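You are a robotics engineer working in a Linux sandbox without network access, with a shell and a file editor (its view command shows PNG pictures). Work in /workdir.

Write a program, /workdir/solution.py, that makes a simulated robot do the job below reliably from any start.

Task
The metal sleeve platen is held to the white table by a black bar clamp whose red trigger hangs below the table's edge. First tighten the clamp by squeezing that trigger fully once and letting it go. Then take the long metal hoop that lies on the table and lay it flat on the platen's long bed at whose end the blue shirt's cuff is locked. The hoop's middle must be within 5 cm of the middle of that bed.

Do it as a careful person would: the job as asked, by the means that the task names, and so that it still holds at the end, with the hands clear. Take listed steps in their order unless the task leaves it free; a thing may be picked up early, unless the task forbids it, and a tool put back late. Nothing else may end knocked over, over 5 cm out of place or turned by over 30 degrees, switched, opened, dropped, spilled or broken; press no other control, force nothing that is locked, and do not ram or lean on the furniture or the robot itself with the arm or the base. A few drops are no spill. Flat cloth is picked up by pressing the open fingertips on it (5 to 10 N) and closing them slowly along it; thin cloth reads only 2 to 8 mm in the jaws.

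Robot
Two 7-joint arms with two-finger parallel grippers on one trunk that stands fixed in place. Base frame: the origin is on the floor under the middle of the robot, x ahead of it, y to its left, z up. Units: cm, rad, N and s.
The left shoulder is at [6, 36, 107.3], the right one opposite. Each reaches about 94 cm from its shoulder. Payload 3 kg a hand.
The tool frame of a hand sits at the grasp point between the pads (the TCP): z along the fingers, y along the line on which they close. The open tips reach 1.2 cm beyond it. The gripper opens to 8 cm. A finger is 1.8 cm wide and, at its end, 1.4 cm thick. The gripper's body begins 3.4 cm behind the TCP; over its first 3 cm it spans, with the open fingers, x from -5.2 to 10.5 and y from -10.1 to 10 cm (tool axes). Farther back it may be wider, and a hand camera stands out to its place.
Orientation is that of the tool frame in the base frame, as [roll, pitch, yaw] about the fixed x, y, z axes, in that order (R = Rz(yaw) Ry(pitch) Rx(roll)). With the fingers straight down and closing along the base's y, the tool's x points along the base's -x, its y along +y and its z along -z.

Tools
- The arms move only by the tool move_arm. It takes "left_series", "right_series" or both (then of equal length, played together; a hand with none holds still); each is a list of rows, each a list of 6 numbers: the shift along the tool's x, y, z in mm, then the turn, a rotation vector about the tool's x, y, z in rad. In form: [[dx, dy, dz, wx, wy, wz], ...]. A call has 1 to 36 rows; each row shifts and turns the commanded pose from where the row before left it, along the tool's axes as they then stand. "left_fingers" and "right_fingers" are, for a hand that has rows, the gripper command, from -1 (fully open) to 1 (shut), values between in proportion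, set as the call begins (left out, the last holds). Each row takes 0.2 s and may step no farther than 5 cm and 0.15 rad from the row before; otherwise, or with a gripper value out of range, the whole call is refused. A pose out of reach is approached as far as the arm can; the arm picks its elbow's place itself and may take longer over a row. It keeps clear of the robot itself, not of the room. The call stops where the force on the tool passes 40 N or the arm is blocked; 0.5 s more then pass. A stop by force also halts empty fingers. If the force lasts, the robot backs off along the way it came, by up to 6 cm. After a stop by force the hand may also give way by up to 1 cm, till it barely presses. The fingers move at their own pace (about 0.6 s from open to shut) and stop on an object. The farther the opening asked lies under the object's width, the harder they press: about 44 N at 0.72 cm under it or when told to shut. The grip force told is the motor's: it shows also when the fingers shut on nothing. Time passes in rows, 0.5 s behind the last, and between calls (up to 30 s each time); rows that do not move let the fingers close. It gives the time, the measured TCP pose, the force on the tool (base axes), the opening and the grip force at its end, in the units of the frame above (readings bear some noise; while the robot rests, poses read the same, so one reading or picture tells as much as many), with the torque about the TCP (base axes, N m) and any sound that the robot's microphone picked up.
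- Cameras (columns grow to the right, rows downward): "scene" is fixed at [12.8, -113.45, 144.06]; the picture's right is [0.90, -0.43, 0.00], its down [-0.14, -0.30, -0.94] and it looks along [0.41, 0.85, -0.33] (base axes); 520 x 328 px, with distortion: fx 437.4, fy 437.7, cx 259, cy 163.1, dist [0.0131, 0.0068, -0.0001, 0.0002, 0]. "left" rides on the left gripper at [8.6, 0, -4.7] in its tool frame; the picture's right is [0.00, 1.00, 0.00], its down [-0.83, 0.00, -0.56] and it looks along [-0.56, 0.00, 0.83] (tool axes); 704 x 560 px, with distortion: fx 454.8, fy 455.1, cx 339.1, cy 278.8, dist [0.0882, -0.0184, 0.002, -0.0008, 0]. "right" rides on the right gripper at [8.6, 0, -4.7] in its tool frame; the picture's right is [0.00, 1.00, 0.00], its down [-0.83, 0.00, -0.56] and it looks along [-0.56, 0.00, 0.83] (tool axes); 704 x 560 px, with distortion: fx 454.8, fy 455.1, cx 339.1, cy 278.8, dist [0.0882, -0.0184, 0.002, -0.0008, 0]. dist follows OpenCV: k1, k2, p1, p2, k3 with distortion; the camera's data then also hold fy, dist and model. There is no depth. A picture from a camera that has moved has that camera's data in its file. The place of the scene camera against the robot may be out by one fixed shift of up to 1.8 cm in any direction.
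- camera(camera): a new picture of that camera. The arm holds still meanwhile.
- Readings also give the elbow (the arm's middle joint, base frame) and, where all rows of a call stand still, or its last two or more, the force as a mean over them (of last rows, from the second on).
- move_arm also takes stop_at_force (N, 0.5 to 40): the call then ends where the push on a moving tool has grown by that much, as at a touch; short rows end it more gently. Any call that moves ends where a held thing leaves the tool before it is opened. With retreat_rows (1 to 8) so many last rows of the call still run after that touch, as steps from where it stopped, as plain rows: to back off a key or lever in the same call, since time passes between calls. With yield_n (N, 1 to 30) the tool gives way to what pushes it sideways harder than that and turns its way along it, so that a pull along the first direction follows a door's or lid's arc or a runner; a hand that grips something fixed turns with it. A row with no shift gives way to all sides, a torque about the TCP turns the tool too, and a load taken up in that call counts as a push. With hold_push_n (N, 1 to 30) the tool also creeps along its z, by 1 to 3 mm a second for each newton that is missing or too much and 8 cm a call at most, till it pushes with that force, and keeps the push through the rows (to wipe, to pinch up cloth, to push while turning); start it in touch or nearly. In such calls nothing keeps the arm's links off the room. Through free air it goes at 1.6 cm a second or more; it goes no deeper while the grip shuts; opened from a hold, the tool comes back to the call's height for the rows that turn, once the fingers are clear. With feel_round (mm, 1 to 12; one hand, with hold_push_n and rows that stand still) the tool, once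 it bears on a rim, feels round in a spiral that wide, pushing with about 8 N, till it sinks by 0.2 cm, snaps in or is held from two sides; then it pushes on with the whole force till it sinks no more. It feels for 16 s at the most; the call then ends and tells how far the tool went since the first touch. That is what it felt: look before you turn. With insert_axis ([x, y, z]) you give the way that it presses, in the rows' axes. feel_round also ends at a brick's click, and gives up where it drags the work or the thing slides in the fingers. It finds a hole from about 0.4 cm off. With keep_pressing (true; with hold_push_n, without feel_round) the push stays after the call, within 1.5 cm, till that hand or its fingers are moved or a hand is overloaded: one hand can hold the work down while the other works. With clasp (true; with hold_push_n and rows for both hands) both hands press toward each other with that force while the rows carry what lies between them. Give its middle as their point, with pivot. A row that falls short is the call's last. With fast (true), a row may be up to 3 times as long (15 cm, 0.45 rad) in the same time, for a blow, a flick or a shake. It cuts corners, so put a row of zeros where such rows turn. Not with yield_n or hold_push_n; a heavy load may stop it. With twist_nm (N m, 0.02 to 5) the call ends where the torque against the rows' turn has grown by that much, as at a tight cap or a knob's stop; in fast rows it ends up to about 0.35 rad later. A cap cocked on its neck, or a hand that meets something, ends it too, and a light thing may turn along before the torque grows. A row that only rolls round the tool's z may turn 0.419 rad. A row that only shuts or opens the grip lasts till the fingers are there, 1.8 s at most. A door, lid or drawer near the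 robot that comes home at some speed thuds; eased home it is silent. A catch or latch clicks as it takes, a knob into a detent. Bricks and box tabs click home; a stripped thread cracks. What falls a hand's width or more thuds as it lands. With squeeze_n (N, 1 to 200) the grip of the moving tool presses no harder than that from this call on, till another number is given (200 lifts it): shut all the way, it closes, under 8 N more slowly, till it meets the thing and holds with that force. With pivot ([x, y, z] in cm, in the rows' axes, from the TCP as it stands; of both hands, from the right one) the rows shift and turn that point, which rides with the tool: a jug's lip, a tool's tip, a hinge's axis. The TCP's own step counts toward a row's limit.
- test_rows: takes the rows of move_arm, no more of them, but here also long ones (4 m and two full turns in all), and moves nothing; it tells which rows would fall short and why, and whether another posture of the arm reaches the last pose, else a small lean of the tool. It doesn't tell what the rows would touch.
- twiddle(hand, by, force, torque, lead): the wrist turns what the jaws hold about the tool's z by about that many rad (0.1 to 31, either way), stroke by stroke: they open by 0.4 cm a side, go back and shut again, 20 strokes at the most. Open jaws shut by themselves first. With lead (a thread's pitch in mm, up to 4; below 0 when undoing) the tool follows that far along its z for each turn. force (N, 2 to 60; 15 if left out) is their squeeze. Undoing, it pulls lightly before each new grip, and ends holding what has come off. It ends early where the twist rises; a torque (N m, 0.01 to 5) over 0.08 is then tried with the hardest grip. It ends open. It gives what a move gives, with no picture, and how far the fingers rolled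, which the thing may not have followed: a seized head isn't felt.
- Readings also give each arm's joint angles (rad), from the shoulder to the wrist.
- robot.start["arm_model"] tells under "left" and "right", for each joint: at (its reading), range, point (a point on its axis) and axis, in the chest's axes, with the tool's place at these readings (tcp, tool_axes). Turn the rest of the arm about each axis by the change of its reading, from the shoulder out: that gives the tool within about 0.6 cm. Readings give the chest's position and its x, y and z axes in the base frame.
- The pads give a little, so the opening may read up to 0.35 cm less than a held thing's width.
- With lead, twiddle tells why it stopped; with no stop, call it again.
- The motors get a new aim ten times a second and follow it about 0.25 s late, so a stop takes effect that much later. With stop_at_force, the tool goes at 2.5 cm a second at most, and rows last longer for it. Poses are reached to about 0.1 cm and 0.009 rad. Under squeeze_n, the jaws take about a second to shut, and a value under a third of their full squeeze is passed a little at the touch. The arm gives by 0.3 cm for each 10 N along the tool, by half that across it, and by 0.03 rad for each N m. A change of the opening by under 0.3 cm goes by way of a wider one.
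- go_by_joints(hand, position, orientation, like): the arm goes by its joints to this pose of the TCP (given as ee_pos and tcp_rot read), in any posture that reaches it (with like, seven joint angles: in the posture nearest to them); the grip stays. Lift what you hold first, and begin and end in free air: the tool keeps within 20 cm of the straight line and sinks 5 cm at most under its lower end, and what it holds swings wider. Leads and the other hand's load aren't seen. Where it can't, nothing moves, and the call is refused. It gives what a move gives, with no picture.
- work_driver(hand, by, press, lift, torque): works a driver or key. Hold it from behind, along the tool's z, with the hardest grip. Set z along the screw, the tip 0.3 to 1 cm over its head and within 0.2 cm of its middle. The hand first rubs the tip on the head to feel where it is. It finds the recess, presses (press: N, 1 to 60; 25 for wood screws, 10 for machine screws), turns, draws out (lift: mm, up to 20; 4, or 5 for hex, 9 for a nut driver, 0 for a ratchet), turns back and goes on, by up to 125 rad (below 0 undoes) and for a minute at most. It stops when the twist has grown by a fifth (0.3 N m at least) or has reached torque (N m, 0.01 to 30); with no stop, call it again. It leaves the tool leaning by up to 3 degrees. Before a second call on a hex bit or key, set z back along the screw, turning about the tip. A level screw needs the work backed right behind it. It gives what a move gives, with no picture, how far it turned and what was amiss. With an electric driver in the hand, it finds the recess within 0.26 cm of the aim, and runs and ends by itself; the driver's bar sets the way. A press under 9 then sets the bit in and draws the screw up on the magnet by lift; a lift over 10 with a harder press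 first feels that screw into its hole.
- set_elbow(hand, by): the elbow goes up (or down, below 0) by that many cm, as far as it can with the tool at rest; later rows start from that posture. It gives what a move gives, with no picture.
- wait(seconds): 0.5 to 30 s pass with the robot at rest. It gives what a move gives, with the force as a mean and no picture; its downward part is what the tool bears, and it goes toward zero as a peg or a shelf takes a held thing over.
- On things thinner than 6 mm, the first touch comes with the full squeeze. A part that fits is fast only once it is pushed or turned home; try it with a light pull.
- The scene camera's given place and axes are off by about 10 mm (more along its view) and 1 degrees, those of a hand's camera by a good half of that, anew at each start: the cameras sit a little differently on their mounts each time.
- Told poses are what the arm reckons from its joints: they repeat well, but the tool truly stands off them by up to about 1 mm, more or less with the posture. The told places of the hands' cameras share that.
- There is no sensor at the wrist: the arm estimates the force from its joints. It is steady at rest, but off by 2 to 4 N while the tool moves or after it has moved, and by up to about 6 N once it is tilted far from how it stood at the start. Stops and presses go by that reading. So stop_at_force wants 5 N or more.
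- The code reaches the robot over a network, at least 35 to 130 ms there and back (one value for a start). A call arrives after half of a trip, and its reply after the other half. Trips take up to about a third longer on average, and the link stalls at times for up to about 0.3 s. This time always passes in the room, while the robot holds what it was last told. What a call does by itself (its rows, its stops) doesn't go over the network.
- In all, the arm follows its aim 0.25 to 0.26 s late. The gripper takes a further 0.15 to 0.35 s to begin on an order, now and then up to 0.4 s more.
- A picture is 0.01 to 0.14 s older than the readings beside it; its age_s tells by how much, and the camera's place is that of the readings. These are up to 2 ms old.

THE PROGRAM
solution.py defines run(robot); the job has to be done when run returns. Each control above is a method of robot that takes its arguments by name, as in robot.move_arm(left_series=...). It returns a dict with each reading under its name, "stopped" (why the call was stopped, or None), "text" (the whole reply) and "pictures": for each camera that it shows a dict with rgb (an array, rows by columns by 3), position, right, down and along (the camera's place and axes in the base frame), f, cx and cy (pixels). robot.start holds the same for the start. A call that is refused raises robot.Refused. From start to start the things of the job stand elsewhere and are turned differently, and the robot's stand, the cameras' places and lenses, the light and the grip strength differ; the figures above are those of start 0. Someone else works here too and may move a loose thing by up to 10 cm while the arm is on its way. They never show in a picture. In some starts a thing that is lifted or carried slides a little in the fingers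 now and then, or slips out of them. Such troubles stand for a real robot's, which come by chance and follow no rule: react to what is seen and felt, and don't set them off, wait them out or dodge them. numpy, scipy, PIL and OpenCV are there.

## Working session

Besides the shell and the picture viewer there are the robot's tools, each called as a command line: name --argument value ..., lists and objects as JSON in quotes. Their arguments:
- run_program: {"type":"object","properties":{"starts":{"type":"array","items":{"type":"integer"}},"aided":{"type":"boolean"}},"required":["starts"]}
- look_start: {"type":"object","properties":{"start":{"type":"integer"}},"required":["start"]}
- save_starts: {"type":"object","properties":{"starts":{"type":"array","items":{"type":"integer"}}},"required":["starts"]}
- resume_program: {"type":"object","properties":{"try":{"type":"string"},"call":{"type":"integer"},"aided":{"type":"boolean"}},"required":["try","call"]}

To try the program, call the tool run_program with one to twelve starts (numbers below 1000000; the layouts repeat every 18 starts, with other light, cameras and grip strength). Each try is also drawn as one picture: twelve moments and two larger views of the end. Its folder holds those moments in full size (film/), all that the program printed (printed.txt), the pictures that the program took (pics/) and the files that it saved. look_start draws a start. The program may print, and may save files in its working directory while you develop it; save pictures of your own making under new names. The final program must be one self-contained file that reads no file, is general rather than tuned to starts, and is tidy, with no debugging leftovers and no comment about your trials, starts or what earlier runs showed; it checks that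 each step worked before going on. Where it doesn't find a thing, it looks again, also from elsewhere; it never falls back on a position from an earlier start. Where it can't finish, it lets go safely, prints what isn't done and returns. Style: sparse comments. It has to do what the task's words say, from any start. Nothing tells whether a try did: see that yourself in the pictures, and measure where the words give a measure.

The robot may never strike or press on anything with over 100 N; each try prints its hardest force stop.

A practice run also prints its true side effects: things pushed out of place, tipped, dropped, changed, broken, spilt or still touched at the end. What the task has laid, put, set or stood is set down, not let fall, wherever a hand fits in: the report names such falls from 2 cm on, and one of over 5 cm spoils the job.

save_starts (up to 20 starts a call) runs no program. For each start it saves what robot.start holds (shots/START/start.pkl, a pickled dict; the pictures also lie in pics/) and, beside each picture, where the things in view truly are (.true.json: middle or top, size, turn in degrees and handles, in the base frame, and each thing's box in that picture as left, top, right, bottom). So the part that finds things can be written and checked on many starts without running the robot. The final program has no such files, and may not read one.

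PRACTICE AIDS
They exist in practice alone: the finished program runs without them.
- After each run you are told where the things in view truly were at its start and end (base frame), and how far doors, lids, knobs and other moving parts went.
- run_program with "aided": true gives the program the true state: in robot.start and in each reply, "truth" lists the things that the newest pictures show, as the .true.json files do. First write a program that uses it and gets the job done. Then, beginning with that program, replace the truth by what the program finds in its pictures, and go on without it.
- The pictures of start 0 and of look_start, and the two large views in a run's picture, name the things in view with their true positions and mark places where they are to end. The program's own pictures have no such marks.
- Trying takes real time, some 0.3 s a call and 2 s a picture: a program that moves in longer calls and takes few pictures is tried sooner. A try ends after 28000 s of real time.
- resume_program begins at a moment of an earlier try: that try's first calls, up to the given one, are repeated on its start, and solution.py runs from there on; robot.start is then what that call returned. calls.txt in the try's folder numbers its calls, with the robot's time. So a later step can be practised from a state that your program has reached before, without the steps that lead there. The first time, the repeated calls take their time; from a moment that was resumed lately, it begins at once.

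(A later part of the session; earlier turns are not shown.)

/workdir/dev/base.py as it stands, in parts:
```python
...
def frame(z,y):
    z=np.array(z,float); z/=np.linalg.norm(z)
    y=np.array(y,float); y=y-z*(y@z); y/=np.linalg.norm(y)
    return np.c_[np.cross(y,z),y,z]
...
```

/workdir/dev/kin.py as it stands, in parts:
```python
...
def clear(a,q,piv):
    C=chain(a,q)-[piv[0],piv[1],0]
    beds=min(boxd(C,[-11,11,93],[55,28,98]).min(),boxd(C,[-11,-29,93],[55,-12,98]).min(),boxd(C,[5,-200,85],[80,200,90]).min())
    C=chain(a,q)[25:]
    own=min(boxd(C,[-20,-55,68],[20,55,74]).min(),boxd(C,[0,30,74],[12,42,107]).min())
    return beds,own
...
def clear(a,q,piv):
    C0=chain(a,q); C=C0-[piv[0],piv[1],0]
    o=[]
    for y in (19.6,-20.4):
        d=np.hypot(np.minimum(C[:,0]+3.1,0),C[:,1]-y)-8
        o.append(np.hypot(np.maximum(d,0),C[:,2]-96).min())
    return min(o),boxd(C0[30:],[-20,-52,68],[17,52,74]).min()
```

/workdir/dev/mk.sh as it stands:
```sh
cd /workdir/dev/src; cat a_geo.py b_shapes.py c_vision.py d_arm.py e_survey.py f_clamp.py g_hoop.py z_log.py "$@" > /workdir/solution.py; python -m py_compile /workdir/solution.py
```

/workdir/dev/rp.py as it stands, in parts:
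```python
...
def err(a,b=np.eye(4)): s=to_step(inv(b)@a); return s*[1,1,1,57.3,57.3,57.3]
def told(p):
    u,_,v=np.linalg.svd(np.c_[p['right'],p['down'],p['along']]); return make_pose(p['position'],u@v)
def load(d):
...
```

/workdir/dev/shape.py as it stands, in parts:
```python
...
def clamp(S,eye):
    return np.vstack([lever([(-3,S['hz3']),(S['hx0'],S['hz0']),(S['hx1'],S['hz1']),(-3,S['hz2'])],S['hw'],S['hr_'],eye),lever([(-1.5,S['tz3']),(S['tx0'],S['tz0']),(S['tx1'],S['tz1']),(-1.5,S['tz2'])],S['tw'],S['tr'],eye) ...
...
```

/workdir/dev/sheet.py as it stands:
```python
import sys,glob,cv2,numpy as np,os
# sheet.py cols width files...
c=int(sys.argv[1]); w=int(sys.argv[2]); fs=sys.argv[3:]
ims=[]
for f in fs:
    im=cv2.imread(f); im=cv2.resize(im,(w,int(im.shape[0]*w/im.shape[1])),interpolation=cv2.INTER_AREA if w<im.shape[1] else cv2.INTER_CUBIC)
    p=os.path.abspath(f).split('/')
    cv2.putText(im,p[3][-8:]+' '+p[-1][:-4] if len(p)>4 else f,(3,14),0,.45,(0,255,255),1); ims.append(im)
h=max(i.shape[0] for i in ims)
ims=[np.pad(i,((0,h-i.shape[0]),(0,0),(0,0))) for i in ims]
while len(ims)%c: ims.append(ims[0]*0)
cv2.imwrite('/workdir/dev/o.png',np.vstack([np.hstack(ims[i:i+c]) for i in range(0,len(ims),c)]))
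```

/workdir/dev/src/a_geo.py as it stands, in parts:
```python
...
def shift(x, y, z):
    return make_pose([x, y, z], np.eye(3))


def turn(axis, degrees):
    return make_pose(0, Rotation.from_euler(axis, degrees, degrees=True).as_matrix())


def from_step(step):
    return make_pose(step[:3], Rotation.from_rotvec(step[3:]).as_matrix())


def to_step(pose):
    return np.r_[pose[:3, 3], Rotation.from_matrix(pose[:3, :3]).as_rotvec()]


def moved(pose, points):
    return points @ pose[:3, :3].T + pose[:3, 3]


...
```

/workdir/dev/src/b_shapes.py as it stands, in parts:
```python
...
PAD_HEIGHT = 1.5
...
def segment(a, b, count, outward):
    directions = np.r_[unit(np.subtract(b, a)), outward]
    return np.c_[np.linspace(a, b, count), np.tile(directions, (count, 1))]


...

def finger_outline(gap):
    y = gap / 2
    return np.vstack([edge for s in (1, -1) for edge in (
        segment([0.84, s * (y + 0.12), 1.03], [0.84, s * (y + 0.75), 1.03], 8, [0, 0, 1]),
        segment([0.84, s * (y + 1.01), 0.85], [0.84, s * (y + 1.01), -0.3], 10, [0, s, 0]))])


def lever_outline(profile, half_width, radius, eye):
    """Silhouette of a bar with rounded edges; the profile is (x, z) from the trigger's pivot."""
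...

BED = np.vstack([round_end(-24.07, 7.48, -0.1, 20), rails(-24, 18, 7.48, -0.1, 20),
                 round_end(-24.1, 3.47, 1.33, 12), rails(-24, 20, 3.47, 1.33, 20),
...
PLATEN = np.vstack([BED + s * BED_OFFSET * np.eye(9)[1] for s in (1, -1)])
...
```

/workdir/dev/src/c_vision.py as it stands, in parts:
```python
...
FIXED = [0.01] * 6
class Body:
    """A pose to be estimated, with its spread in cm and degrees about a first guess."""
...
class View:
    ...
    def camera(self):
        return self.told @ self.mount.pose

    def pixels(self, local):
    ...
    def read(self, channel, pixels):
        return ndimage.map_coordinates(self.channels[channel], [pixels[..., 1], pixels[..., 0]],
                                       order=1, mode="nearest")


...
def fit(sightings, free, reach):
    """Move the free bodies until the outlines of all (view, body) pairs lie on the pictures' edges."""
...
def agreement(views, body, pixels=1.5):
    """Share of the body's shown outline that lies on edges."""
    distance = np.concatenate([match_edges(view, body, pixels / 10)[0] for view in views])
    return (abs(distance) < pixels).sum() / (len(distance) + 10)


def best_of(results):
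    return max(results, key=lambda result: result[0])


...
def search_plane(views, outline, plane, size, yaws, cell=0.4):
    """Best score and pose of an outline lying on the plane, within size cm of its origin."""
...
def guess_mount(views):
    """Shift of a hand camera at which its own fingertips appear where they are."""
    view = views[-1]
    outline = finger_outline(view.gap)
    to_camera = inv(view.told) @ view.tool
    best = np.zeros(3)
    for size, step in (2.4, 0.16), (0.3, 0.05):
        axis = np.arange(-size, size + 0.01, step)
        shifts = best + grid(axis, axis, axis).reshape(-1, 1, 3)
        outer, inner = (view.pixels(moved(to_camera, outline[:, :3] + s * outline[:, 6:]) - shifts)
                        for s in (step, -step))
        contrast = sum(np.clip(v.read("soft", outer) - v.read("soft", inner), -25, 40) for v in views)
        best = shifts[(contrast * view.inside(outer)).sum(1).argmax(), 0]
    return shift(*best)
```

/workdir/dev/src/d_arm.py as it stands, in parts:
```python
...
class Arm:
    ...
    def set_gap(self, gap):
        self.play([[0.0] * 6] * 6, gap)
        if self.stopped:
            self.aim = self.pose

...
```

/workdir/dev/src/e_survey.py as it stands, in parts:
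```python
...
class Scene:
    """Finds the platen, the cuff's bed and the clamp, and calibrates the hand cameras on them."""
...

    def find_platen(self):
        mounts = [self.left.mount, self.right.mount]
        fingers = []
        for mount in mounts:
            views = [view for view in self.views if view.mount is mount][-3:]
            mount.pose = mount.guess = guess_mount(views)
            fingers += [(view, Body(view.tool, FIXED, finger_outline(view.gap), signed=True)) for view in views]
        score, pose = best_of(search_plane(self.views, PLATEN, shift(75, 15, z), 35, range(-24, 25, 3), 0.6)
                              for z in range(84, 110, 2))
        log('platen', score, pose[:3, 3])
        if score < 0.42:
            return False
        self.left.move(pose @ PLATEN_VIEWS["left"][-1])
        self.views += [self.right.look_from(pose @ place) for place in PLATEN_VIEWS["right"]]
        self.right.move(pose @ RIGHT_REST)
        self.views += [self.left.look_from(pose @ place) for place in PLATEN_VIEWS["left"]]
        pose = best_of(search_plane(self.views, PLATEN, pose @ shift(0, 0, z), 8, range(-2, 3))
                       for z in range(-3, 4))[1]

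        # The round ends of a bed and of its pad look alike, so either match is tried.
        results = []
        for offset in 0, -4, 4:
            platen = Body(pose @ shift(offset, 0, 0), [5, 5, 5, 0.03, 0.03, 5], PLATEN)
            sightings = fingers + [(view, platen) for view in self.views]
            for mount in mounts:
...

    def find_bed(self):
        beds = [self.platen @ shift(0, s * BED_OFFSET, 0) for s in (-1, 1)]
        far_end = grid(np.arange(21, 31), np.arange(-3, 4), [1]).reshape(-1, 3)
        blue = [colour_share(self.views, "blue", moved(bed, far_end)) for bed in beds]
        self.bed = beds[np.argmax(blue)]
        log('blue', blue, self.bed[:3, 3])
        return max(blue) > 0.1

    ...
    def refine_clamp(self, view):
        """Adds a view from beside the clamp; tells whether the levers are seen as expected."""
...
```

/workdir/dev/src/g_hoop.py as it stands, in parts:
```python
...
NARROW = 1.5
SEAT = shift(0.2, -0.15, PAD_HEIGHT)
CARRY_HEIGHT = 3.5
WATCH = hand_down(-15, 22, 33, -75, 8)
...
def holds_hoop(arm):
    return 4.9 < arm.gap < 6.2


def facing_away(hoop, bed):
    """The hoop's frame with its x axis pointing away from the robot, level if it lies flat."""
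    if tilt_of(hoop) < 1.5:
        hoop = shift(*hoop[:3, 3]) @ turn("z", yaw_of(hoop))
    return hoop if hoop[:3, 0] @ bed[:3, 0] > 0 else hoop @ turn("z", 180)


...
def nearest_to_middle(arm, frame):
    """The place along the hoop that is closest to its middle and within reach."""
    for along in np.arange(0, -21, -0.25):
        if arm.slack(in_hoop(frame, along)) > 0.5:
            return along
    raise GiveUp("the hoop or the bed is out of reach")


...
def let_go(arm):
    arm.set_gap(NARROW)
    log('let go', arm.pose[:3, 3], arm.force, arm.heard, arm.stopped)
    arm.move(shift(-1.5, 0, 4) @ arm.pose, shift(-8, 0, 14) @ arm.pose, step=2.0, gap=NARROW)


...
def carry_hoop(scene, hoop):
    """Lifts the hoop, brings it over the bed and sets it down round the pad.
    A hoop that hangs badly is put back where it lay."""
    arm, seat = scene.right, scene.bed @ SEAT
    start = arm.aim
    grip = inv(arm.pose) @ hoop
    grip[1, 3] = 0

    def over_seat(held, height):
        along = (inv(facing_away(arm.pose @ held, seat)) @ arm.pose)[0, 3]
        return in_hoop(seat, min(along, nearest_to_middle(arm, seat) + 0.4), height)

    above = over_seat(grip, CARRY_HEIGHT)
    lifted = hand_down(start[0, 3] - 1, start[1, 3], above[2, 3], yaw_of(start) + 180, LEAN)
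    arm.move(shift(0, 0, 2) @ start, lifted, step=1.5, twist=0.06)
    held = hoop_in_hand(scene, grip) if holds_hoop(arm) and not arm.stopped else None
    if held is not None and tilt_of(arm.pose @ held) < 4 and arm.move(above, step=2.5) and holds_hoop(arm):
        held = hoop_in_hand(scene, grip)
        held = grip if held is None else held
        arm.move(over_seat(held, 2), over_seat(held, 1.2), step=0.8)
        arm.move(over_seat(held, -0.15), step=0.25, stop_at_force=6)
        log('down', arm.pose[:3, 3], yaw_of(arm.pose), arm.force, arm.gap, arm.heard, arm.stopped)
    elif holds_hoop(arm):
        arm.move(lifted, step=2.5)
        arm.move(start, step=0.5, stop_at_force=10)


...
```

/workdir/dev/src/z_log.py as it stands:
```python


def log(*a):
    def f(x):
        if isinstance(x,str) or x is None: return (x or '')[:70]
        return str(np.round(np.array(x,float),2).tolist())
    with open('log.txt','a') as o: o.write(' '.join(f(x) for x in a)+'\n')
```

```bash
cd /workdir/dev && python - <<'E'
import re
def sub(f,a,b):
    s=open('src/'+f).read(); assert s.count(a)==1,(f,a); open('src/'+f,'w').write(s.replace(a,b))
sub('b_shapes.py','''def finger_outline(gap):
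    y = gap / 2
    return np.vstack([edge for s in (1, -1) for edge in (
        segment([0.84, s * (y + 0.12), 1.03], [0.84, s * (y + 0.75), 1.03], 8, [0, 0, 1]),
        segment([0.84, s * (y + 1.01), 0.85], [0.84, s * (y + 1.01), -0.3], 10, [0, s, 0]))])


''','')
sub('b_shapes.py','''BED = np.vstack(''','''OPEN_FINGERS = np.vstack([edge for s in (1, -1) for edge in (
    segment([0.84, s * 4.12, 1.03], [0.84, s * 4.75, 1.03], 8, [0, 0, 1]),
    segment([0.84, s * 5.01, 0.85], [0.84, s * 5.01, -0.3], 10, [0, s, 0]))])
BED = np.vstack(''')
sub('c_vision.py','''    outline = finger_outline(view.gap)
''','''    points, _, outwards = np.hsplit(OPEN_FINGERS, 3)
''')
sub('c_vision.py','''        outer, inner = (view.pixels(moved(to_camera, outline[:, :3] + s * outline[:, 6:]) - shifts)
                        for s in (step, -step))''','''        outer, inner = (view.pixels(moved(to_camera, points + s * outwards) - shifts) for s in (step, -step))''')
sub('e_survey.py','''    def find_platen(self):
        mounts = [self.left.mount, self.right.mount]
        fingers = []
        for mount in mounts:
            views = [view for view in self.views if view.mount is mount][-3:]
            mount.pose = mount.guess = guess_mount(views)
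            fingers += [(view, Body(view.tool, FIXED, finger_outline(view.gap), signed=True)) for view in views]
''','''    def sight_fingers(self):
        sightings = []
        for mount in self.left.mount, self.right.mount:
            views = [view for view in self.views if view.mount is mount]
            mount.pose = mount.guess = guess_mount(views)
            sightings += [(view, Body(view.tool, FIXED, OPEN_FINGERS, signed=True)) for view in views]
        return sightings

    def find_platen(self):
        self.sight_fingers()
''')
sub('e_survey.py','''        pose = best_of(search_plane(self.views, PLATEN, pose @''','''        fingers, mounts = self.sight_fingers(), [self.left.mount, self.right.mount]
        pose = best_of(search_plane(self.views, PLATEN, pose @''')
sub('g_hoop.py','SEAT = shift(0.2, -0.15, PAD_HEIGHT)','SEAT = shift(-0.1, 0, PAD_HEIGHT)')
sub('g_hoop.py','''        log('down',''','''        arm.move(shift(0, 0, 0.4) @ arm.pose)
        log('down',''')
E
cat > rp2.py <<'E'
from rp import *
exec(open('/workdir/dev/src/e_survey.py').read())
LOG=[]
def log(*a): LOG.append(a)
class FA:
    def __init__(s,h,M,vs): s.mount=M[h]; s.q=[v for v in vs[:10] if v.h==h]
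    def view(s,*a): return s.q.pop(0)
    look_from=view
    def move(s,*a): pass
class R: start=None
def one(d):
    T,M,vs=load(d); o=[d[-8:]]; LOG.clear(); t=time.time()
    P=shift(*T['first sleeve bed']['top'])@shift(0,20,0); C=shift(*T['clamp trigger']['pivot'])
    try: sc=Scene(R,FA('left',M,vs),FA('right',M,vs))
    except IndexError: return d+' FAIL '+str(LOG[1][1])
    o+=[np.array(LOG[1][1]),err(sc.platen,P)[[0,1,2,5]]]
    for v in [v for v in vs if v.told[2,3]<100][:2]:
        sc.refine_clamp(v); o+=[err(sc.clamp.pose,C)[[0,1,2,5]],np.array(LOG[-1][2:])]
    return ' '.join(map(str,o+[round(time.time()-t,1)]))
if __name__=='__main__':
    from multiprocessing import Pool
    for s in Pool(2).map(one,sorted(glob.glob('../runs/021_*'))): print(s)
E
python rp2.py
```

```text
start100 [0.87 0.69 0.68] [ 0.1  -0.02 -0.08  0.09] [ 0.09 -0.05 -0.02  0.05] [0.83 0.83] [ 0.03 -0.06  0.03  0.05] [0.79 0.84] 5.8
../runs/021_start101 FAIL [np.float64(0.6510288065843621), np.float64(0.51138353765324), np.float64(0.4928343949044586)]
start102 [0.86 0.7  0.67] [-0.05  0.01 -0.13  0.08] [-0.14 -0.05  0.    0.3 ] [0.83 0.83] [-0.13 -0.   -0.    0.32] [0.78 0.83] 5.8
start103 [0.87 0.72 0.66] [ 0.03 -0.01 -0.11  0.02] [-0.09  0.01 -0.05  0.43] [0.4  0.82] [-0.17 -0.14  0.    0.01] [0.83 0.84] 5.7
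start104 [0.87 0.67 0.65] [-0.01 -0.18  0.06 -0.07] [-0.03 -0.08 -0.02  0.03] [0.82 0.85] [-0.02 -0.04 -0.05  0.05] [0.77 0.85] 6.0
start105 [0.88 0.7  0.66] [ 0.04 -0.14 -0.08 -0.08] [-0.06 -0.09  0.02  0.05] [0.84 0.84] [-0.07 -0.06  0.01  0.03] [0.82 0.85] 5.5
start106 [0.88 0.71 0.66] [ 0.03 -0.08  0.04 -0.02] [-0.    0.05 -0.08  0.31] [0.67 0.77] [-0.11  0.01 -0.1   0.2 ] [0.84 0.84] 5.9
start107 [0.87 0.71 0.67] [ 0.02 -0.05 -0.05 -0.06] [-0.09  0.01 -0.02  0.27] [0.85 0.85] [-0.12  0.    0.01  0.14] [0.85 0.85] 5.6
start109 [0.88 0.71 0.67] [-0.07  0.05 -0.07  0.12] [-0.18  0.11 -0.1   0.67] [0.84 0.84] [-0.15  0.05 -0.09  0.18] [0.82 0.85] 5.6
start111 [0.87 0.7  0.65] [ 0.   -0.09 -0.08 -0.05] [-0.11 -0.05  0.05  0.22] [0.82 0.84] [-0.06 -0.06  0.06 -0.04] [0.82 0.85] 5.5
_start29 [0.85 0.7  0.66] [ 0.11 -0.01 -0.13  0.09] [ 0.15 -0.05  0.02  0.09] [0.55 0.77] [ 0.04  0.   -0.    0.43] [0.7  0.85] 5.5
_start34 [0.9  0.76 0.71] [ 0.03 -0.05 -0.01  0.06] [-0.   -0.04  0.06  0.3 ] [0.78 0.83] [-0.05 -0.05  0.05  0.2 ] [0.83 0.84] 5.6
```

```bash
cd /workdir/dev && cat > rp3.py <<'E'
from rp2 import *
def one(a):
    d,seed=a
    T,M,vs=load(d); LOG.clear(); t=time.time()
    P=shift(*T['first sleeve bed']['top'])@shift(0,20,0); C=shift(*T['clamp trigger']['pivot'])
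    if seed:
        rng=np.random.default_rng(seed*1000+int(d.split('start')[1]))
        for h in M:
            w=[v for v in vs[:10] if v.h==h]; M[h].pose=guess_mount(w); pl=Body(P,FIXED,PLATEN)
            S=[(v,pl) for v in w]+[(v,Body(v.tool,FIXED,OPEN_FINGERS,signed=True)) for v in w]
            for r in 1.4,.8: fit(S,[M[h]],r)
            e=from_step(rng.normal(0,1,6)*[.42,.42,.6,.011,.011,.011])
            for v in vs:
                if v.h==h: v.told=v.told@M[h].pose@e
            M[h].pose=np.eye(4)
    try: sc=Scene(R,FA('left',M,vs),FA('right',M,vs))
    except IndexError: return d[-3:],seed,None,[np.round(x[1],2) for x in LOG]
    for v in [v for v in vs if v.told[2,3]<100][:2]: sc.refine_clamp(v)
    return d[-3:],seed,np.r_[max(LOG[1][1]),err(sc.platen,P)[[0,1,2,5]],err(sc.clamp.pose,C)[[0,1,2,5]],LOG[-1][2:],LOG[0][1],[agreement([v for v in vs[:10] if v.h==h],Body(sc.platen,FIXED,PLATEN)) for h in M],time.time()-t],0
if __name__=='__main__':
    from multiprocessing import Pool
    Rs=Pool(2).map(one,[(d,s) for d in sorted(glob.glob('../runs/021_*')) for s in range(int(sys.argv[1]))])
    for r in Rs:
        if r[2] is None or r[2][0]<.82 or abs(r[2][[1,2,3,5,6,7]]).max()>.3: print(r)
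    A=np.array([r[2] for r in Rs if r[2] is not None]); print(len(A),len(Rs)); print(A.mean(0)); print(A.std(0)); print(A.min(0)); print(A.max(0))
E
time python rp3.py 6
```

```text
('100', 1, None, [np.float32(0.5), array([0.65, 0.54, 0.52])])
('101', 0, None, [np.float32(0.52), array([0.65, 0.51, 0.49])])
('104', 5, None, [np.float32(0.56), array([0.59, 0.53, 0.48])])
('111', 5, None, [np.float32(0.56), array([0.62, 0.52, 0.49])])
68 72
[ 0.87  0.01 -0.03 -0.06  0.04 -0.08 -0.03 -0.01  0.16  0.8   0.84  0.58  0.87  0.85  6.47]
[0.01 0.06 0.08 0.05 0.1  0.07 0.05 0.05 0.14 0.05 0.01 0.03 0.02 0.02 0.55]
[ 0.85 -0.08 -0.18 -0.13 -0.08 -0.17 -0.14 -0.1  -0.06  0.68  0.83  0.5   0.83  0.79  5.05]
[0.9  0.12 0.17 0.09 0.32 0.04 0.05 0.06 0.45 0.85 0.85 0.64 0.9  0.89 7.39]
real	4m11.831s
user	7m57.276s
sys	0m10.952s
```

```bash
cd /workdir/dev && python - <<'E'
s=open('src/e_survey.py').read()
a=s.index("        fingers, mounts = self.sight_fingers()"); b=s.index("    def find_bed")
s=s[:a]+'''        return self.fit_platen(pose)

    def fit_platen(self, pose):
        """A bed's edges and its pad's look alike, so the fit is begun at several places."""
        fingers, mounts = self.sight_fingers(), [self.left.mount, self.right.mount]
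        pose = best_of(search_plane(self.views, PLATEN, pose @ shift(0, 0, z), 8, range(-2, 3))
                       for z in range(-3, 4))[1]
        results = []
        for x, z in (0, 0), (0, 1), (0, -1), (-4, 0), (4, 0):
            platen = Body(pose @ shift(x, 0, z), [5, 5, 5, 0.03, 0.03, 5], PLATEN)
            sightings = fingers + [(view, platen) for view in self.views]
            for reach in 1.4, 1.0:
                for mount in mounts:
                    mount.pose = mount.guess
                fit(sightings, [platen] + mounts, reach)
            fit(sightings, [platen] + mounts, 0.6)
            score = min(agreement(self.views_of(mount), platen) for mount in mounts)
            results.append((score, platen.pose, sightings, [mount.pose for mount in mounts]))
            if score > 0.8:
                break
        score, self.platen, self.sightings, (self.left.mount.pose, self.right.mount.pose) = best_of(results)
        log('fit', [r[0] for r in results], pose[:3, 3], to_step(self.platen), [agreement([v], b) for v, b in self.sightings])
        return score > 0.7

'''+s[b:]
s=s.replace('''    def sight_fingers(self):''','''    def views_of(self, mount):
        return [view for view in self.views if view.mount is mount]

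    def sight_fingers(self):''').replace("            views = [view for view in self.views if view.mount is mount]\n","            views = self.views_of(mount)\n")
open('src/e_survey.py','w').write(s)
E
sed -i 's/r\[2\]\[0\]<.82/r[2][0]<.78/; s/time.time()-t\],0/time.time()-t],LOG[1][1]/; s/if r\[2\] is None or/if r[2] is None or len(r[3])>1 or/' rp3.py; time python rp3.py 6 | sed 's/np.float64//g' | cut -c1-260
```

```text
('102', 3, array([ 0.85, -0.05,  0.01, -0.13,  0.09, -0.13, -0.  ,  0.  ,  0.31,  0.78,  0.83,  0.54,  0.86,  0.85,  6.63]), [(0.6659793814432989), (0.8463114754098361)])
('104', 4, array([ 0.79,  0.03, -0.14,  0.17, -0.07, -0.02,  0.07, -0.05,  0.06,  0.82,  0.85,  0.59,  0.85,  0.86,  8.51]), [(0.7872340425531915), (0.7845744680851063), (0.4782608695652174), (0.45750708215297453), (0.3801242236024845)])
('t29', 0, array([ 0.8 ,  0.12, -0.01, -0.13,  0.09,  0.04, -0.  , -0.  ,  0.42,  0.7 ,  0.85,  0.57,  0.87,  0.8 ,  7.35]), [(0.7951807228915663), (0.7951807228915663), (0.7951807228915663), (0.6353944562899787), (0.6042884990253411)])
('t29', 1, array([ 0.8 ,  0.11, -0.01, -0.13,  0.09,  0.04,  0.  , -0.  ,  0.42,  0.7 ,  0.85,  0.56,  0.87,  0.8 ,  8.87]), [(0.7931726907630522), (0.7931726907630522), (0.7971887550200804), (0.6353944562899787), (0.595703125)])
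('t29', 2, array([ 0.8 ,  0.11, -0.01, -0.13,  0.09,  0.04,  0.  , -0.  ,  0.43,  0.7 ,  0.85,  0.5 ,  0.87,  0.8 ,  9.21]), [(0.7951807228915663), (0.7951807228915663), (0.7951807228915663), (0.6431623931623932), (0.6003898635477583)])
('t29', 3, array([ 0.79,  0.12, -0.02, -0.13,  0.09,  0.04, -0.  , -0.  ,  0.41,  0.68,  0.85,  0.5 ,  0.87,  0.79,  8.24]), [(0.7931726907630522), (0.7931726907630522), (0.2737864077669903), (0.6311300639658849), (0.595703125)])
('t29', 4, array([ 0.79,  0.12, -0.02, -0.13,  0.09,  0.04, -0.  , -0.  ,  0.41,  0.68,  0.85,  0.59,  0.87,  0.79,  8.97]), [(0.7931726907630522), (0.7931726907630522), (0.7891566265060241), (0.6566523605150214), (0.59765625)])
('t29', 5, array([ 0.8 ,  0.11, -0.01, -0.13,  0.09,  0.04,  0.  , -0.  ,  0.43,  0.7 ,  0.85,  0.58,  0.87,  0.8 ,  8.51]), [(0.7951807228915663), (0.7951807228915663), (0.7951807228915663), (0.6416309012875536), (0.6062378167641326)])
72 72
[ 0.85  0.01 -0.03 -0.06  0.04 -0.08 -0.03 -0.    0.16  0.81  0.84  0.58  0.87  0.85  5.99]
[0.02 0.06 0.09 0.06 0.11 0.06 0.05 0.05 0.13 0.05 0.01 0.03 0.02 0.02 0.99]
[ 0.79 -0.08 -0.19 -0.13 -0.11 -0.17 -0.14 -0.1  -0.05  0.67  0.83  0.5   0.83  0.79  4.46]
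[0.88 0.12 0.17 0.17 0.33 0.04 0.07 0.06 0.43 0.85 0.85 0.64 0.9  0.88 9.21]
real	3m57.617s
user	7m29.900s
sys	0m10.737s
```

```bash
cd /workdir/dev && cat > mkfault.py <<'E'
import sys,pickle,os
F=eval(sys.argv[1]); m={}
for s,f in F.items(): m[tuple(pickle.load(open(f'/workdir/shots/{s}/start.pkl','rb'))['left_ee_pos'])+tuple(pickle.load(open(f'/workdir/shots/{s}/start.pkl','rb'))['right_ee_pos'])]=f
assert len(m)==len(F)
open('/workdir/dev/src/y_fault.py','w').write('\nFAULTS=%r\n'%m+'''
_run=run; _move=Arm.move; _lay=lay_hoop; _find=find_hoop; _take=take_hoop; ST={}
def truth(arm,tag):
    r=arm.robot.camera(camera='scene'); t=[x for x in r.get('truth',[]) if x['name']=='sleeve hoop']
    log('TRUE '+tag,*[v for x in t for v in (x['centre'],x['yaw'],x['foot_top_z'])])
def move(self,*targets,**k):
    f=ST.get('f')
    if f and f[0]=='drop' and self.hand=='right' and holds_hoop(self) and k.get('step')==2.5:
        ST['f']=None
        _move(self,self.aim@from_step(to_step(inv(self.aim)@targets[0])*f[1]),**k)
        self.set_gap(3.5); self.set_gap(8); self.stopped='left'; truth(self,'dropped'); return False
    return _move(self,*targets,**k)
Arm.move=move
def find_hoop(scene):
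    h=_find(scene); truth(scene.right,'found'); return h
def take_hoop(arm,hoop,frame,along):
    f=ST.get('f')
    if f and f[0]=='late':
        ST['f']=None; frame=frame@shift(f[1],f[2],0)@turn('z',f[3])
        ok=_take(arm,hoop,frame,along); hoop[:]=frame@inv(facing_away(hoop,ST['bed']))@hoop; return ok
    return _take(arm,hoop,frame,along)
def lay_hoop(scene):
    global SEAT
    f=ST.get('f'); arm=scene.right; ST['bed']=scene.bed
    if f and f[0] in('drag','place'):
        ST['f']=None; scene.left.move(scene.bed@WATCH,gap=8)
        hoop=_find(scene); frame=facing_away(hoop,scene.bed)
        if f[0]=='drag':
            to=shift(f[1],f[2],0)@frame@turn('z',f[3]); along=min(nearest_to_middle(arm,frame),nearest_to_middle(arm,to))
            _take(arm,hoop,frame,along); arm.move(to@inv(frame)@shift(0,0,.1)@arm.aim,step=.6,twist=.02)
        else:
            s=SEAT; SEAT=s@shift(f[1],f[2],0)@turn('z',f[3])
            _take(arm,hoop,frame,min(nearest_to_middle(arm,frame),0)); carry_hoop(scene,hoop); SEAT=s
        let_go(arm); log('PREPARED')
    _lay(scene)
def run(robot):
    key=np.r_[robot.start['left_ee_pos'],robot.start['right_ee_pos']]
    ST['f']=FAULTS[min(FAULTS,key=lambda k:norm(key-k))]; print(ST['f']); _run(robot)
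''')
os.system('sh /workdir/dev/mk.sh y_fault.py')
E
python - <<'E'
import pickle,json,glob
for s in [29,34,100,101,102,103,104,105,106,107,109,111]:
    T={}
    for f in glob.glob(f'/workdir/shots/{s}/pics/*.true.json'):
        t=json.load(open(f)); t=t.get('things',t) if isinstance(t,dict) else t
        T.update({a['name']:a for a in t})
    print(s,T['sleeve hoop']['centre'],T['sleeve hoop']['yaw'],T['first sleeve bed']['top'])
print(list(T))
E
python mkfault.py "{101:('drop',.4),102:('drop',.65),107:('drop',.85),109:('drop',1.0),106:('drag',9,-3,0),103:('late',-8,0,0)}"
```

```text
29 [90.8, -41.1, 90.6] 28.0 [79.3, -0.8, 96.8]
34 [92.0, -29.0, 90.6] -177.0 [74.3, 4.2, 96.8]
100 [85.4, -29.8, 90.6] -16.0 [79.3, 9.2, 96.8]
101 [90.8, -41.1, 90.6] 28.0 [79.3, -0.8, 96.8]
102 [88.0, -17.6, 90.6] -175.0 [79.3, 9.2, 96.8]
103 [84.6, -35.8, 90.6] -27.0 [79.3, 4.2, 96.8]
104 [91.1, -23.8, 90.6] -162.0 [79.3, 4.2, 96.8]
105 [84.6, -28.5, 90.6] 179.0 [79.3, -0.8, 96.8]
106 [92.0, -29.0, 90.6] -177.0 [74.3, 4.2, 96.8]
107 [88.7, -24.8, 90.6] 3.0 [74.3, 9.2, 96.8]
109 [81.2, -38.7, 90.6] -8.0 [74.3, 4.2, 96.8]
111 [85.5, -30.4, 90.6] -12.0 [79.3, 4.2, 96.8]
['clamp trigger', 'sleeve hoop', 'first sleeve bed', 'bar clamp', 'sleeve platen', 'clamp release button', 'clamp jaw']
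```

run_program --starts '[101,102,107,109,106,103]' --aided true

```text
start 101: the program ran to its end; ended at 146 s after 92 calls; force stops 0; side effects: none; picture: runs/025_start101/film.png
truly, at the start (base frame, cm): clamp trigger middle [53.7, 19.6, 69.1], turned to -0.0 degrees (shut 0.0, open 24.0); sleeve hoop middle [90.8, -41.1, 90.6], turned 28.0 degrees; first sleeve bed top [79.3, -0.8, 96.8], turned 0.0 degrees; bar clamp middle [67.2, 19.6, 79.1], turned 0.0 degrees; sleeve platen middle [82.3, 19.1, 94.1], turned 0.0 degrees; clamp release button middle [59.3, 17.4, 80.6], slid to -0.0 (shut 0.0, open 0.6); clamp jaw middle [60.9, 19.6, 77.4], slid to 0.05 (shut 0.0, open -10.5)
truly, at the end (base frame, cm): clamp trigger middle [53.7, 19.6, 69.1], turned to -0.0 degrees (shut 0.0, open 24.0); sleeve hoop middle [79.7, -1.0, 97.8], turned 0.0 degrees; first sleeve bed top [79.3, -0.8, 96.8], turned 0.0 degrees; bar clamp middle [67.2, 19.6, 79.1], turned 0.0 degrees; sleeve platen middle [82.3, 19.1, 94.1], turned 0.0 degrees
truly, parts that move: clamp trigger turns from 0 (shut) to 24 (open) degrees: -0 at the start, -0 to 24 on the way, -0 at the end; clamp release button slides from 0 (shut) to 6 (open) mm: -0 at the start, -0 to -0 on the way, -0 at the end; clamp jaw slides from 0 (shut) to -105 (open) mm: 0.5 at the start, 0.5 to 0.7 on the way, 0.7 at the end; first cuff lock turns from 0 (shut) to 100 (open) degrees: 0.7 at the start, 0.7 to 0.7 on the way, 0.7 at the end
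('drop', 0.4)
The trigger was squeezed to its stop and has sprung back.
The hoop lies 0.5 cm from the bed's middle, tilted by 1.1 degrees.

start 102: the program ran to its end; ended at 147 s after 92 calls; force stops 0; side effects: none; picture: runs/025_start102/film.png
truly, at the start (base frame, cm): clamp trigger middle [53.7, 29.6, 69.1], turned to -0.0 degrees (shut 0.0, open 24.0); sleeve hoop middle [88.0, -17.6, 90.6], turned -175.0 degrees; first sleeve bed top [79.3, 9.2, 96.8], turned 0.0 degrees; bar clamp middle [67.2, 29.6, 79.1], turned 0.0 degrees; sleeve platen middle [82.3, 29.1, 94.1], turned 0.0 degrees; clamp release button middle [59.3, 27.4, 80.6], slid to -0.0 (shut 0.0, open 0.6); clamp jaw middle [60.9, 29.6, 77.4], slid to 0.05 (shut 0.0, open -10.5)
truly, at the end (base frame, cm): clamp trigger middle [53.7, 29.6, 69.1], turned to -0.0 degrees (shut 0.0, open 24.0); sleeve hoop middle [79.3, 8.9, 98.2], turned 180.0 degrees; first sleeve bed top [79.3, 9.2, 96.8], turned 0.0 degrees; bar clamp middle [67.2, 29.6, 79.1], turned 0.0 degrees; sleeve platen middle [82.3, 29.1, 94.1], turned 0.0 degrees
truly, parts that move: clamp trigger turns from 0 (shut) to 24 (open) degrees: -0 at the start, -0 to 24 on the way, -0 at the end; clamp release button slides from 0 (shut) to 6 (open) mm: -0 at the start, -0 to -0 on the way, -0 at the end; clamp jaw slides from 0 (shut) to -105 (open) mm: 0.5 at the start, 0.5 to 0.7 on the way, 0.7 at the end; first cuff lock turns from 0 (shut) to 100 (open) degrees: 0.7 at the start, 0.7 to 0.7 on the way, 0.7 at the end
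('drop', 0.65)
The trigger was squeezed to its stop and has sprung back.
The hoop lies 0.3 cm from the bed's middle, tilted by 1.8 degrees.

start 107: the program ran to its end; ended at 244 s after 163 calls; force stops 0; side effects: hoop was dropped, not set down; sleeve hoop was let fall 11 cm into its place; picture: runs/025_start107/film.png
truly, at the start (base frame, cm): clamp trigger middle [48.7, 29.6, 69.1], turned to -0.0 degrees (shut 0.0, open 24.0); sleeve hoop middle [88.7, -24.8, 90.6], turned 3.0 degrees; first sleeve bed top [74.3, 9.2, 96.8], turned 0.0 degrees; bar clamp middle [62.2, 29.6, 79.1], turned 0.0 degrees; sleeve platen middle [77.3, 29.1, 94.1], turned 0.0 degrees; clamp release button middle [54.3, 27.4, 80.6], slid to -0.0 (shut 0.0, open 0.6); clamp jaw middle [55.9, 29.6, 77.4], slid to 0.05 (shut 0.0, open -10.5)
truly, at the end (base frame, cm): clamp trigger middle [48.7, 29.6, 69.1], turned to -0.0 degrees (shut 0.0, open 24.0); sleeve hoop middle [75.2, -7.5, 90.8], turned 0.0 degrees; first sleeve bed top [74.3, 9.2, 96.8], turned 0.0 degrees; bar clamp middle [62.2, 29.6, 79.1], turned 0.0 degrees; sleeve platen middle [77.3, 29.1, 94.1], turned 0.0 degrees
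truly, parts that move: clamp trigger turns from 0 (shut) to 24 (open) degrees: -0 at the start, -0 to 24 on the way, -0 at the end; clamp release button slides from 0 (shut) to 6 (open) mm: -0 at the start, -0 to -0 on the way, -0 at the end; clamp jaw slides from 0 (shut) to -105 (open) mm: 0.5 at the start, 0.5 to 0.7 on the way, 0.7 at the end; first cuff lock turns from 0 (shut) to 100 (open) degrees: 0.7 at the start, 0.7 to 0.7 on the way, 0.7 at the end
('drop', 0.85)
The trigger was squeezed to its stop and has sprung back.
The hoop is not on the bed: the hoop would not come to lie flat on the bed.

start 109: the program ran to its end; ended at 120 s after 74 calls; force stops 0; side effects: sleeve hoop was let fall 4 cm into its place; picture: runs/025_start109/film.png
truly, at the start (base frame, cm): clamp trigger middle [48.7, 24.6, 69.1], turned to -0.0 degrees (shut 0.0, open 24.0); sleeve hoop middle [81.2, -38.7, 90.6], turned -8.0 degrees; first sleeve bed top [74.3, 4.2, 96.8], turned 0.0 degrees; bar clamp middle [62.2, 24.6, 79.1], turned 0.0 degrees; sleeve platen middle [77.3, 24.1, 94.1], turned 0.0 degrees; clamp release button middle [54.3, 22.4, 80.6], slid to -0.0 (shut 0.0, open 0.6)
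truly, at the end (base frame, cm): clamp trigger middle [48.7, 24.6, 69.1], turned to -0.0 degrees (shut 0.0, open 24.0); sleeve hoop middle [74.6, 3.9, 97.8], turned 0.0 degrees; first sleeve bed top [74.3, 4.2, 96.8], turned 0.0 degrees; bar clamp middle [62.2, 24.6, 79.1], turned 0.0 degrees; sleeve platen middle [77.3, 24.1, 94.1], turned 0.0 degrees
truly, parts that move: clamp trigger turns from 0 (shut) to 24 (open) degrees: -0 at the start, -0 to 24 on the way, -0 at the end; clamp release button slides from 0 (shut) to 6 (open) mm: -0 at the start, -0 to -0 on the way, -0 at the end; clamp jaw slides from 0 (shut) to -105 (open) mm: 0.5 at the start, 0.5 to 0.7 on the way, 0.7 at the end; first cuff lock turns from 0 (shut) to 100 (open) degrees: 0.7 at the start, 0.7 to 0.7 on the way, 0.7 at the end
('drop', 1.0)
The trigger was squeezed to its stop and has sprung back.
The hoop lies 0.4 cm from the bed's middle, tilted by 1.0 degrees.

start 106: the program ran to its end; ended at 187 s after 108 calls; force stops 0; side effects: none; picture: runs/025_start106/film.png
truly, at the start (base frame, cm): clamp trigger middle [48.7, 24.6, 69.1], turned to -0.0 degrees (shut 0.0, open 24.0); sleeve hoop middle [92.0, -29.0, 90.6], turned -177.0 degrees; first sleeve bed top [74.3, 4.2, 96.8], turned 0.0 degrees; bar clamp middle [62.2, 24.6, 79.1], turned 0.0 degrees; sleeve platen middle [77.3, 24.1, 94.1], turned 0.0 degrees
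truly, at the end (base frame, cm): clamp trigger middle [48.7, 24.6, 69.1], turned to -0.0 degrees (shut 0.0, open 24.0); sleeve hoop middle [74.4, 4.0, 98.2], turned 180.0 degrees; first sleeve bed top [74.3, 4.2, 96.8], turned 0.0 degrees; bar clamp middle [62.2, 24.6, 79.1], turned 0.0 degrees; sleeve platen middle [77.3, 24.1, 94.1], turned 0.0 degrees
truly, parts that move: clamp trigger turns from 0 (shut) to 24 (open) degrees: -0 at the start, -0 to 24 on the way, -0 at the end; clamp release button slides from 0 (shut) to 6 (open) mm: -0 at the start, -0 to -0 on the way, -0 at the end; clamp jaw slides from 0 (shut) to -105 (open) mm: 0.5 at the start, 0.5 to 0.7 on the way, 0.7 at the end; first cuff lock turns from 0 (shut) to 100 (open) degrees: 0.7 at the start, 0.7 to 0.7 on the way, 0.7 at the end
('drag', 9, -3, 0)
The trigger was squeezed to its stop and has sprung back.
The hoop is not on the bed: the hoop was not found.

start 103: the program ran to its end; ended at 119 s after 74 calls; force stops 0; side effects: none; picture: runs/025_start103/film.png
truly, at the start (base frame, cm): clamp trigger middle [53.7, 24.6, 69.1], turned to -0.0 degrees (shut 0.0, open 24.0); sleeve hoop middle [84.6, -35.8, 90.6], turned -27.0 degrees; first sleeve bed top [79.3, 4.2, 96.8], turned 0.0 degrees; bar clamp middle [67.2, 24.6, 79.1], turned 0.0 degrees; sleeve platen middle [82.3, 24.1, 94.1], turned 0.0 degrees; clamp release button middle [59.3, 22.4, 80.6], slid to -0.0 (shut 0.0, open 0.6); clamp jaw middle [60.9, 24.6, 77.4], slid to 0.05 (shut 0.0, open -10.5)
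truly, at the end (base frame, cm): clamp trigger middle [53.7, 24.6, 69.1], turned to -0.0 degrees (shut 0.0, open 24.0); sleeve hoop middle [80.7, 4.0, 98.2], turned -1.0 degrees; first sleeve bed top [79.3, 4.2, 96.8], turned 0.0 degrees; bar clamp middle [67.2, 24.6, 79.1], turned 0.0 degrees; sleeve platen middle [82.3, 24.1, 94.1], turned 0.0 degrees
truly, parts that move: clamp trigger turns from 0 (shut) to 24 (open) degrees: -0 at the start, -0 to 24 on the way, -0 at the end; clamp release button slides from 0 (shut) to 6 (open) mm: -0 at the start, -0 to -0 on the way, -0 at the end; clamp jaw slides from 0 (shut) to -105 (open) mm: 0.5 at the start, 0.5 to 0.7 on the way, 0.7 at the end; first cuff lock turns from 0 (shut) to 100 (open) degrees: 0.7 at the start, 0.7 to 0.7 on the way, 0.7 at the end
('late', -8, 0, 0)
The trigger was squeezed to its stop and has sprung back.
The hoop lies 1.6 cm from the bed's middle, tilted by 1.7 degrees.
```

```bash
cd /workdir/runs && for s in 107 106 103; do echo "== $s"; sed -n '/^back/,$p' 025_start$s/log.txt | cut -c1-150 | head -32; done; grep -h "dropped" 025_start10[12]/log.txt; cd ../dev; python sheet.py 3 620 $(ls ../runs/025_start107/pics/*.png | tail -3) $(ls ../runs/025_start106/pics/*right.png | tail -4) $(ls ../runs/025_start106/pics/*left.png | tail -1) $(ls ../runs/025_start107/pics/*right.png | tail -2 | head -1)
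```

```text
== 107
back 0.74
locate [0.92]
hoop 0.92 [88.68, -24.85, 89.97] 2.69 0.04
TRUE found [88.7, -24.8, 90.6] 3.0 [90.0, 91.1]
close 0.75 [0.15, 0.06, -0.01, 0.0, -0.0, -0.0] 0.0
touch [88.78, -24.75, 91.45] 0.03 [0.2, -1.7, 1.2]
spread 5.52 [1.3, -1.3, 1.5]
in hand 0.79 0.79 [0.1, -0.01, 0.18, -0.3, -0.03, -0.03] 5.52 [-1.4, -2.2, -8.0]
TRUE dropped [75.2, -7.5, 90.8] 0.0 [90.0, 91.5]
let go [76.16, 4.07, 103.15] [1.1, -0.5, 1.6]  
locate [0.75]
hoop 0.75 [75.2, -7.52, 90.07] -0.41 0.56
TRUE found [75.2, -7.5, 90.8] 0.0 [90.0, 91.5]
close 0.67 [0.11, 0.1, 0.08, 0.0, -0.0, -0.0] 0.0
touch [75.21, -7.52, 93.81] 2.29 [1.1, -0.9, 0.8]
let go [75.2, -7.51, 93.83] [1.5, -3.2, 0.3]  
locate [0.74]
hoop 0.74 [75.25, -7.5, 90.05] -0.42 0.83
TRUE found [75.2, -7.5, 90.8] 0.0 [90.0, 91.5]
close 0.69 [0.17, 0.06, 0.06, -0.0, -0.0, -0.0] 0.0
touch [75.26, -7.51, 93.87] 2.37 [1.4, -3.0, 0.2]
let go [75.25, -7.49, 93.88] [1.8, -2.8, 0.2]  
locate [0.75]
hoop 0.75 [75.24, -7.49, 90.06] -0.42 0.85
TRUE found [75.2, -7.5, 90.8] 0.0 [90.0, 91.5]
close 0.68 [0.11, 0.05, 0.06, 0.0, -0.0, -0.0] 0.0
touch [75.3, -7.53, 93.93] 2.42 [-0.3, -3.9, 1.9]
let go [75.18, -7.51, 93.99] [1.1, -2.3, 0.4]  
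locate [0.74]
hoop 0.74 [75.24, -7.5, 90.07] -0.43 0.88
TRUE found [75.2, -7.5, 90.8] 0.0 [90.0, 91.5]
close 0.68 [0.16, 0.06, 0.07, 0.0, -0.0, -0.0] 0.0
== 106
back 0.74
locate [0.8]
hoop 0.8 [91.29, -29.14, 90.22] -177.29 0.41
close 0.77 [-0.14, -0.04, -0.12, -0.0, -0.0, -0.0] -8.25
touch [83.13, -29.51, 91.6] -0.07 [0.0, -1.4, 0.9]
spread 5.39 [-0.1, -1.2, 0.3]
let go [92.09, -32.43, 91.86] [1.4, -1.4, 1.8]  
PREPARED
locate [0.83]
hoop 0.83 [100.5, -32.07, 90.21] -176.87 0.21
TRUE found [100.9, -31.9, 90.6] -177.0 [90.0, 91.1]
close 0.76 [0.0, -0.03, -0.16, -0.01, -0.0, -0.0] -8.5
touch [92.07, -32.38, 91.59] -0.07 [2.6, 0.3, 1.9]
spread 5.39 [1.2, -1.2, -1.2]
let go [82.58, -32.44, 91.71] [0.2, -1.3, 1.0]  
locate [0.93]
hoop 0.93 [91.47, -32.0, 90.19] -176.98 0.11
TRUE found [91.5, -31.9, 90.6] -177.0 [90.0, 91.1]
close 0.77 [-0.16, -0.01, -0.08, -0.0, -0.0, 0.0] 0.0
touch [91.5, -31.98, 91.59] -0.05 [1.0, -2.5, 1.3]
spread 5.39 [-0.8, -0.1, 0.4]
in hand 0.73 0.73 [-0.13, -0.02, 0.07, 0.49, 0.18, -0.05] 5.39 [1.2, -1.9, -8.4]
in hand 0.82 0.82 [-0.11, 0.06, -0.05, 0.49, 0.32, 0.23] 5.39 [0.9, -2.2, -8.9]
down [74.33, 4.11, 99.91] 179.79 [0.7, -1.8, -6.0] 5.39 click 
let go [74.28, 4.23, 100.35] [0.6, -0.7, 0.6]  
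locate [0.21, 0.57, 0.41, 0.38, 0.41, 0.32]
hoop 0.57 [73.3, 4.05, 97.45] 178.49 0.4
locate [0.24, 0.28, 0.26, 0.27, 0.45, 0.32]
hoop 0.45 [68.27, -6.64, 94.77] 3.34 41.24
locate [0.25, 0.23, 0.21, 0.27, 0.43, 0.29]
hoop 0.43 [85.55, -9.43, 91.93] 14.9 41.61
locate [0.26, 0.58, 0.25, 0.3, 0.44, 0.33]
== 103
back 0.74
locate [0.91]
hoop 0.91 [84.56, -35.83, 89.93] -27.3 0.11
TRUE found [84.6, -35.8, 90.6] -27.0 [90.0, 91.1]
close 0.83 [0.09, 0.06, 0.04, 0.0, 0.0, 0.0] 0.0
touch [77.48, -32.21, 91.42] 0.04 [0.4, 0.7, 1.9]
spread 5.62 [0.0, 0.9, 0.6]
in hand 0.57 0.47 [6.35, 0.02, 0.05, 0.63, 0.35, 0.09] 5.62 [0.8, 1.2, -6.7]
in hand 0.59 0.48 [6.64, 0.06, -0.19, -0.07, 1.61, 0.11] 5.62 [0.9, 0.3, -7.6]
down [72.77, 4.16, 99.72] 179.62 [1.0, 1.5, -3.7] 5.62 click 
let go [72.76, 4.22, 100.04] [0.2, 1.8, 1.8]  
locate [0.22, 0.87, 0.4, 0.37, 0.44, 0.33]
hoop 0.87 [80.87, 4.04, 97.58] -0.53 1.69
TRUE found [80.7, 4.0, 98.2] -1.0 [96.8, 99.6]
TRUE dropped [85.7, -25.0, 90.6] 17.0 [90.0, 91.1]
TRUE dropped [82.3, -2.1, 94.9] 180.0 [90.0, 99.7]
```

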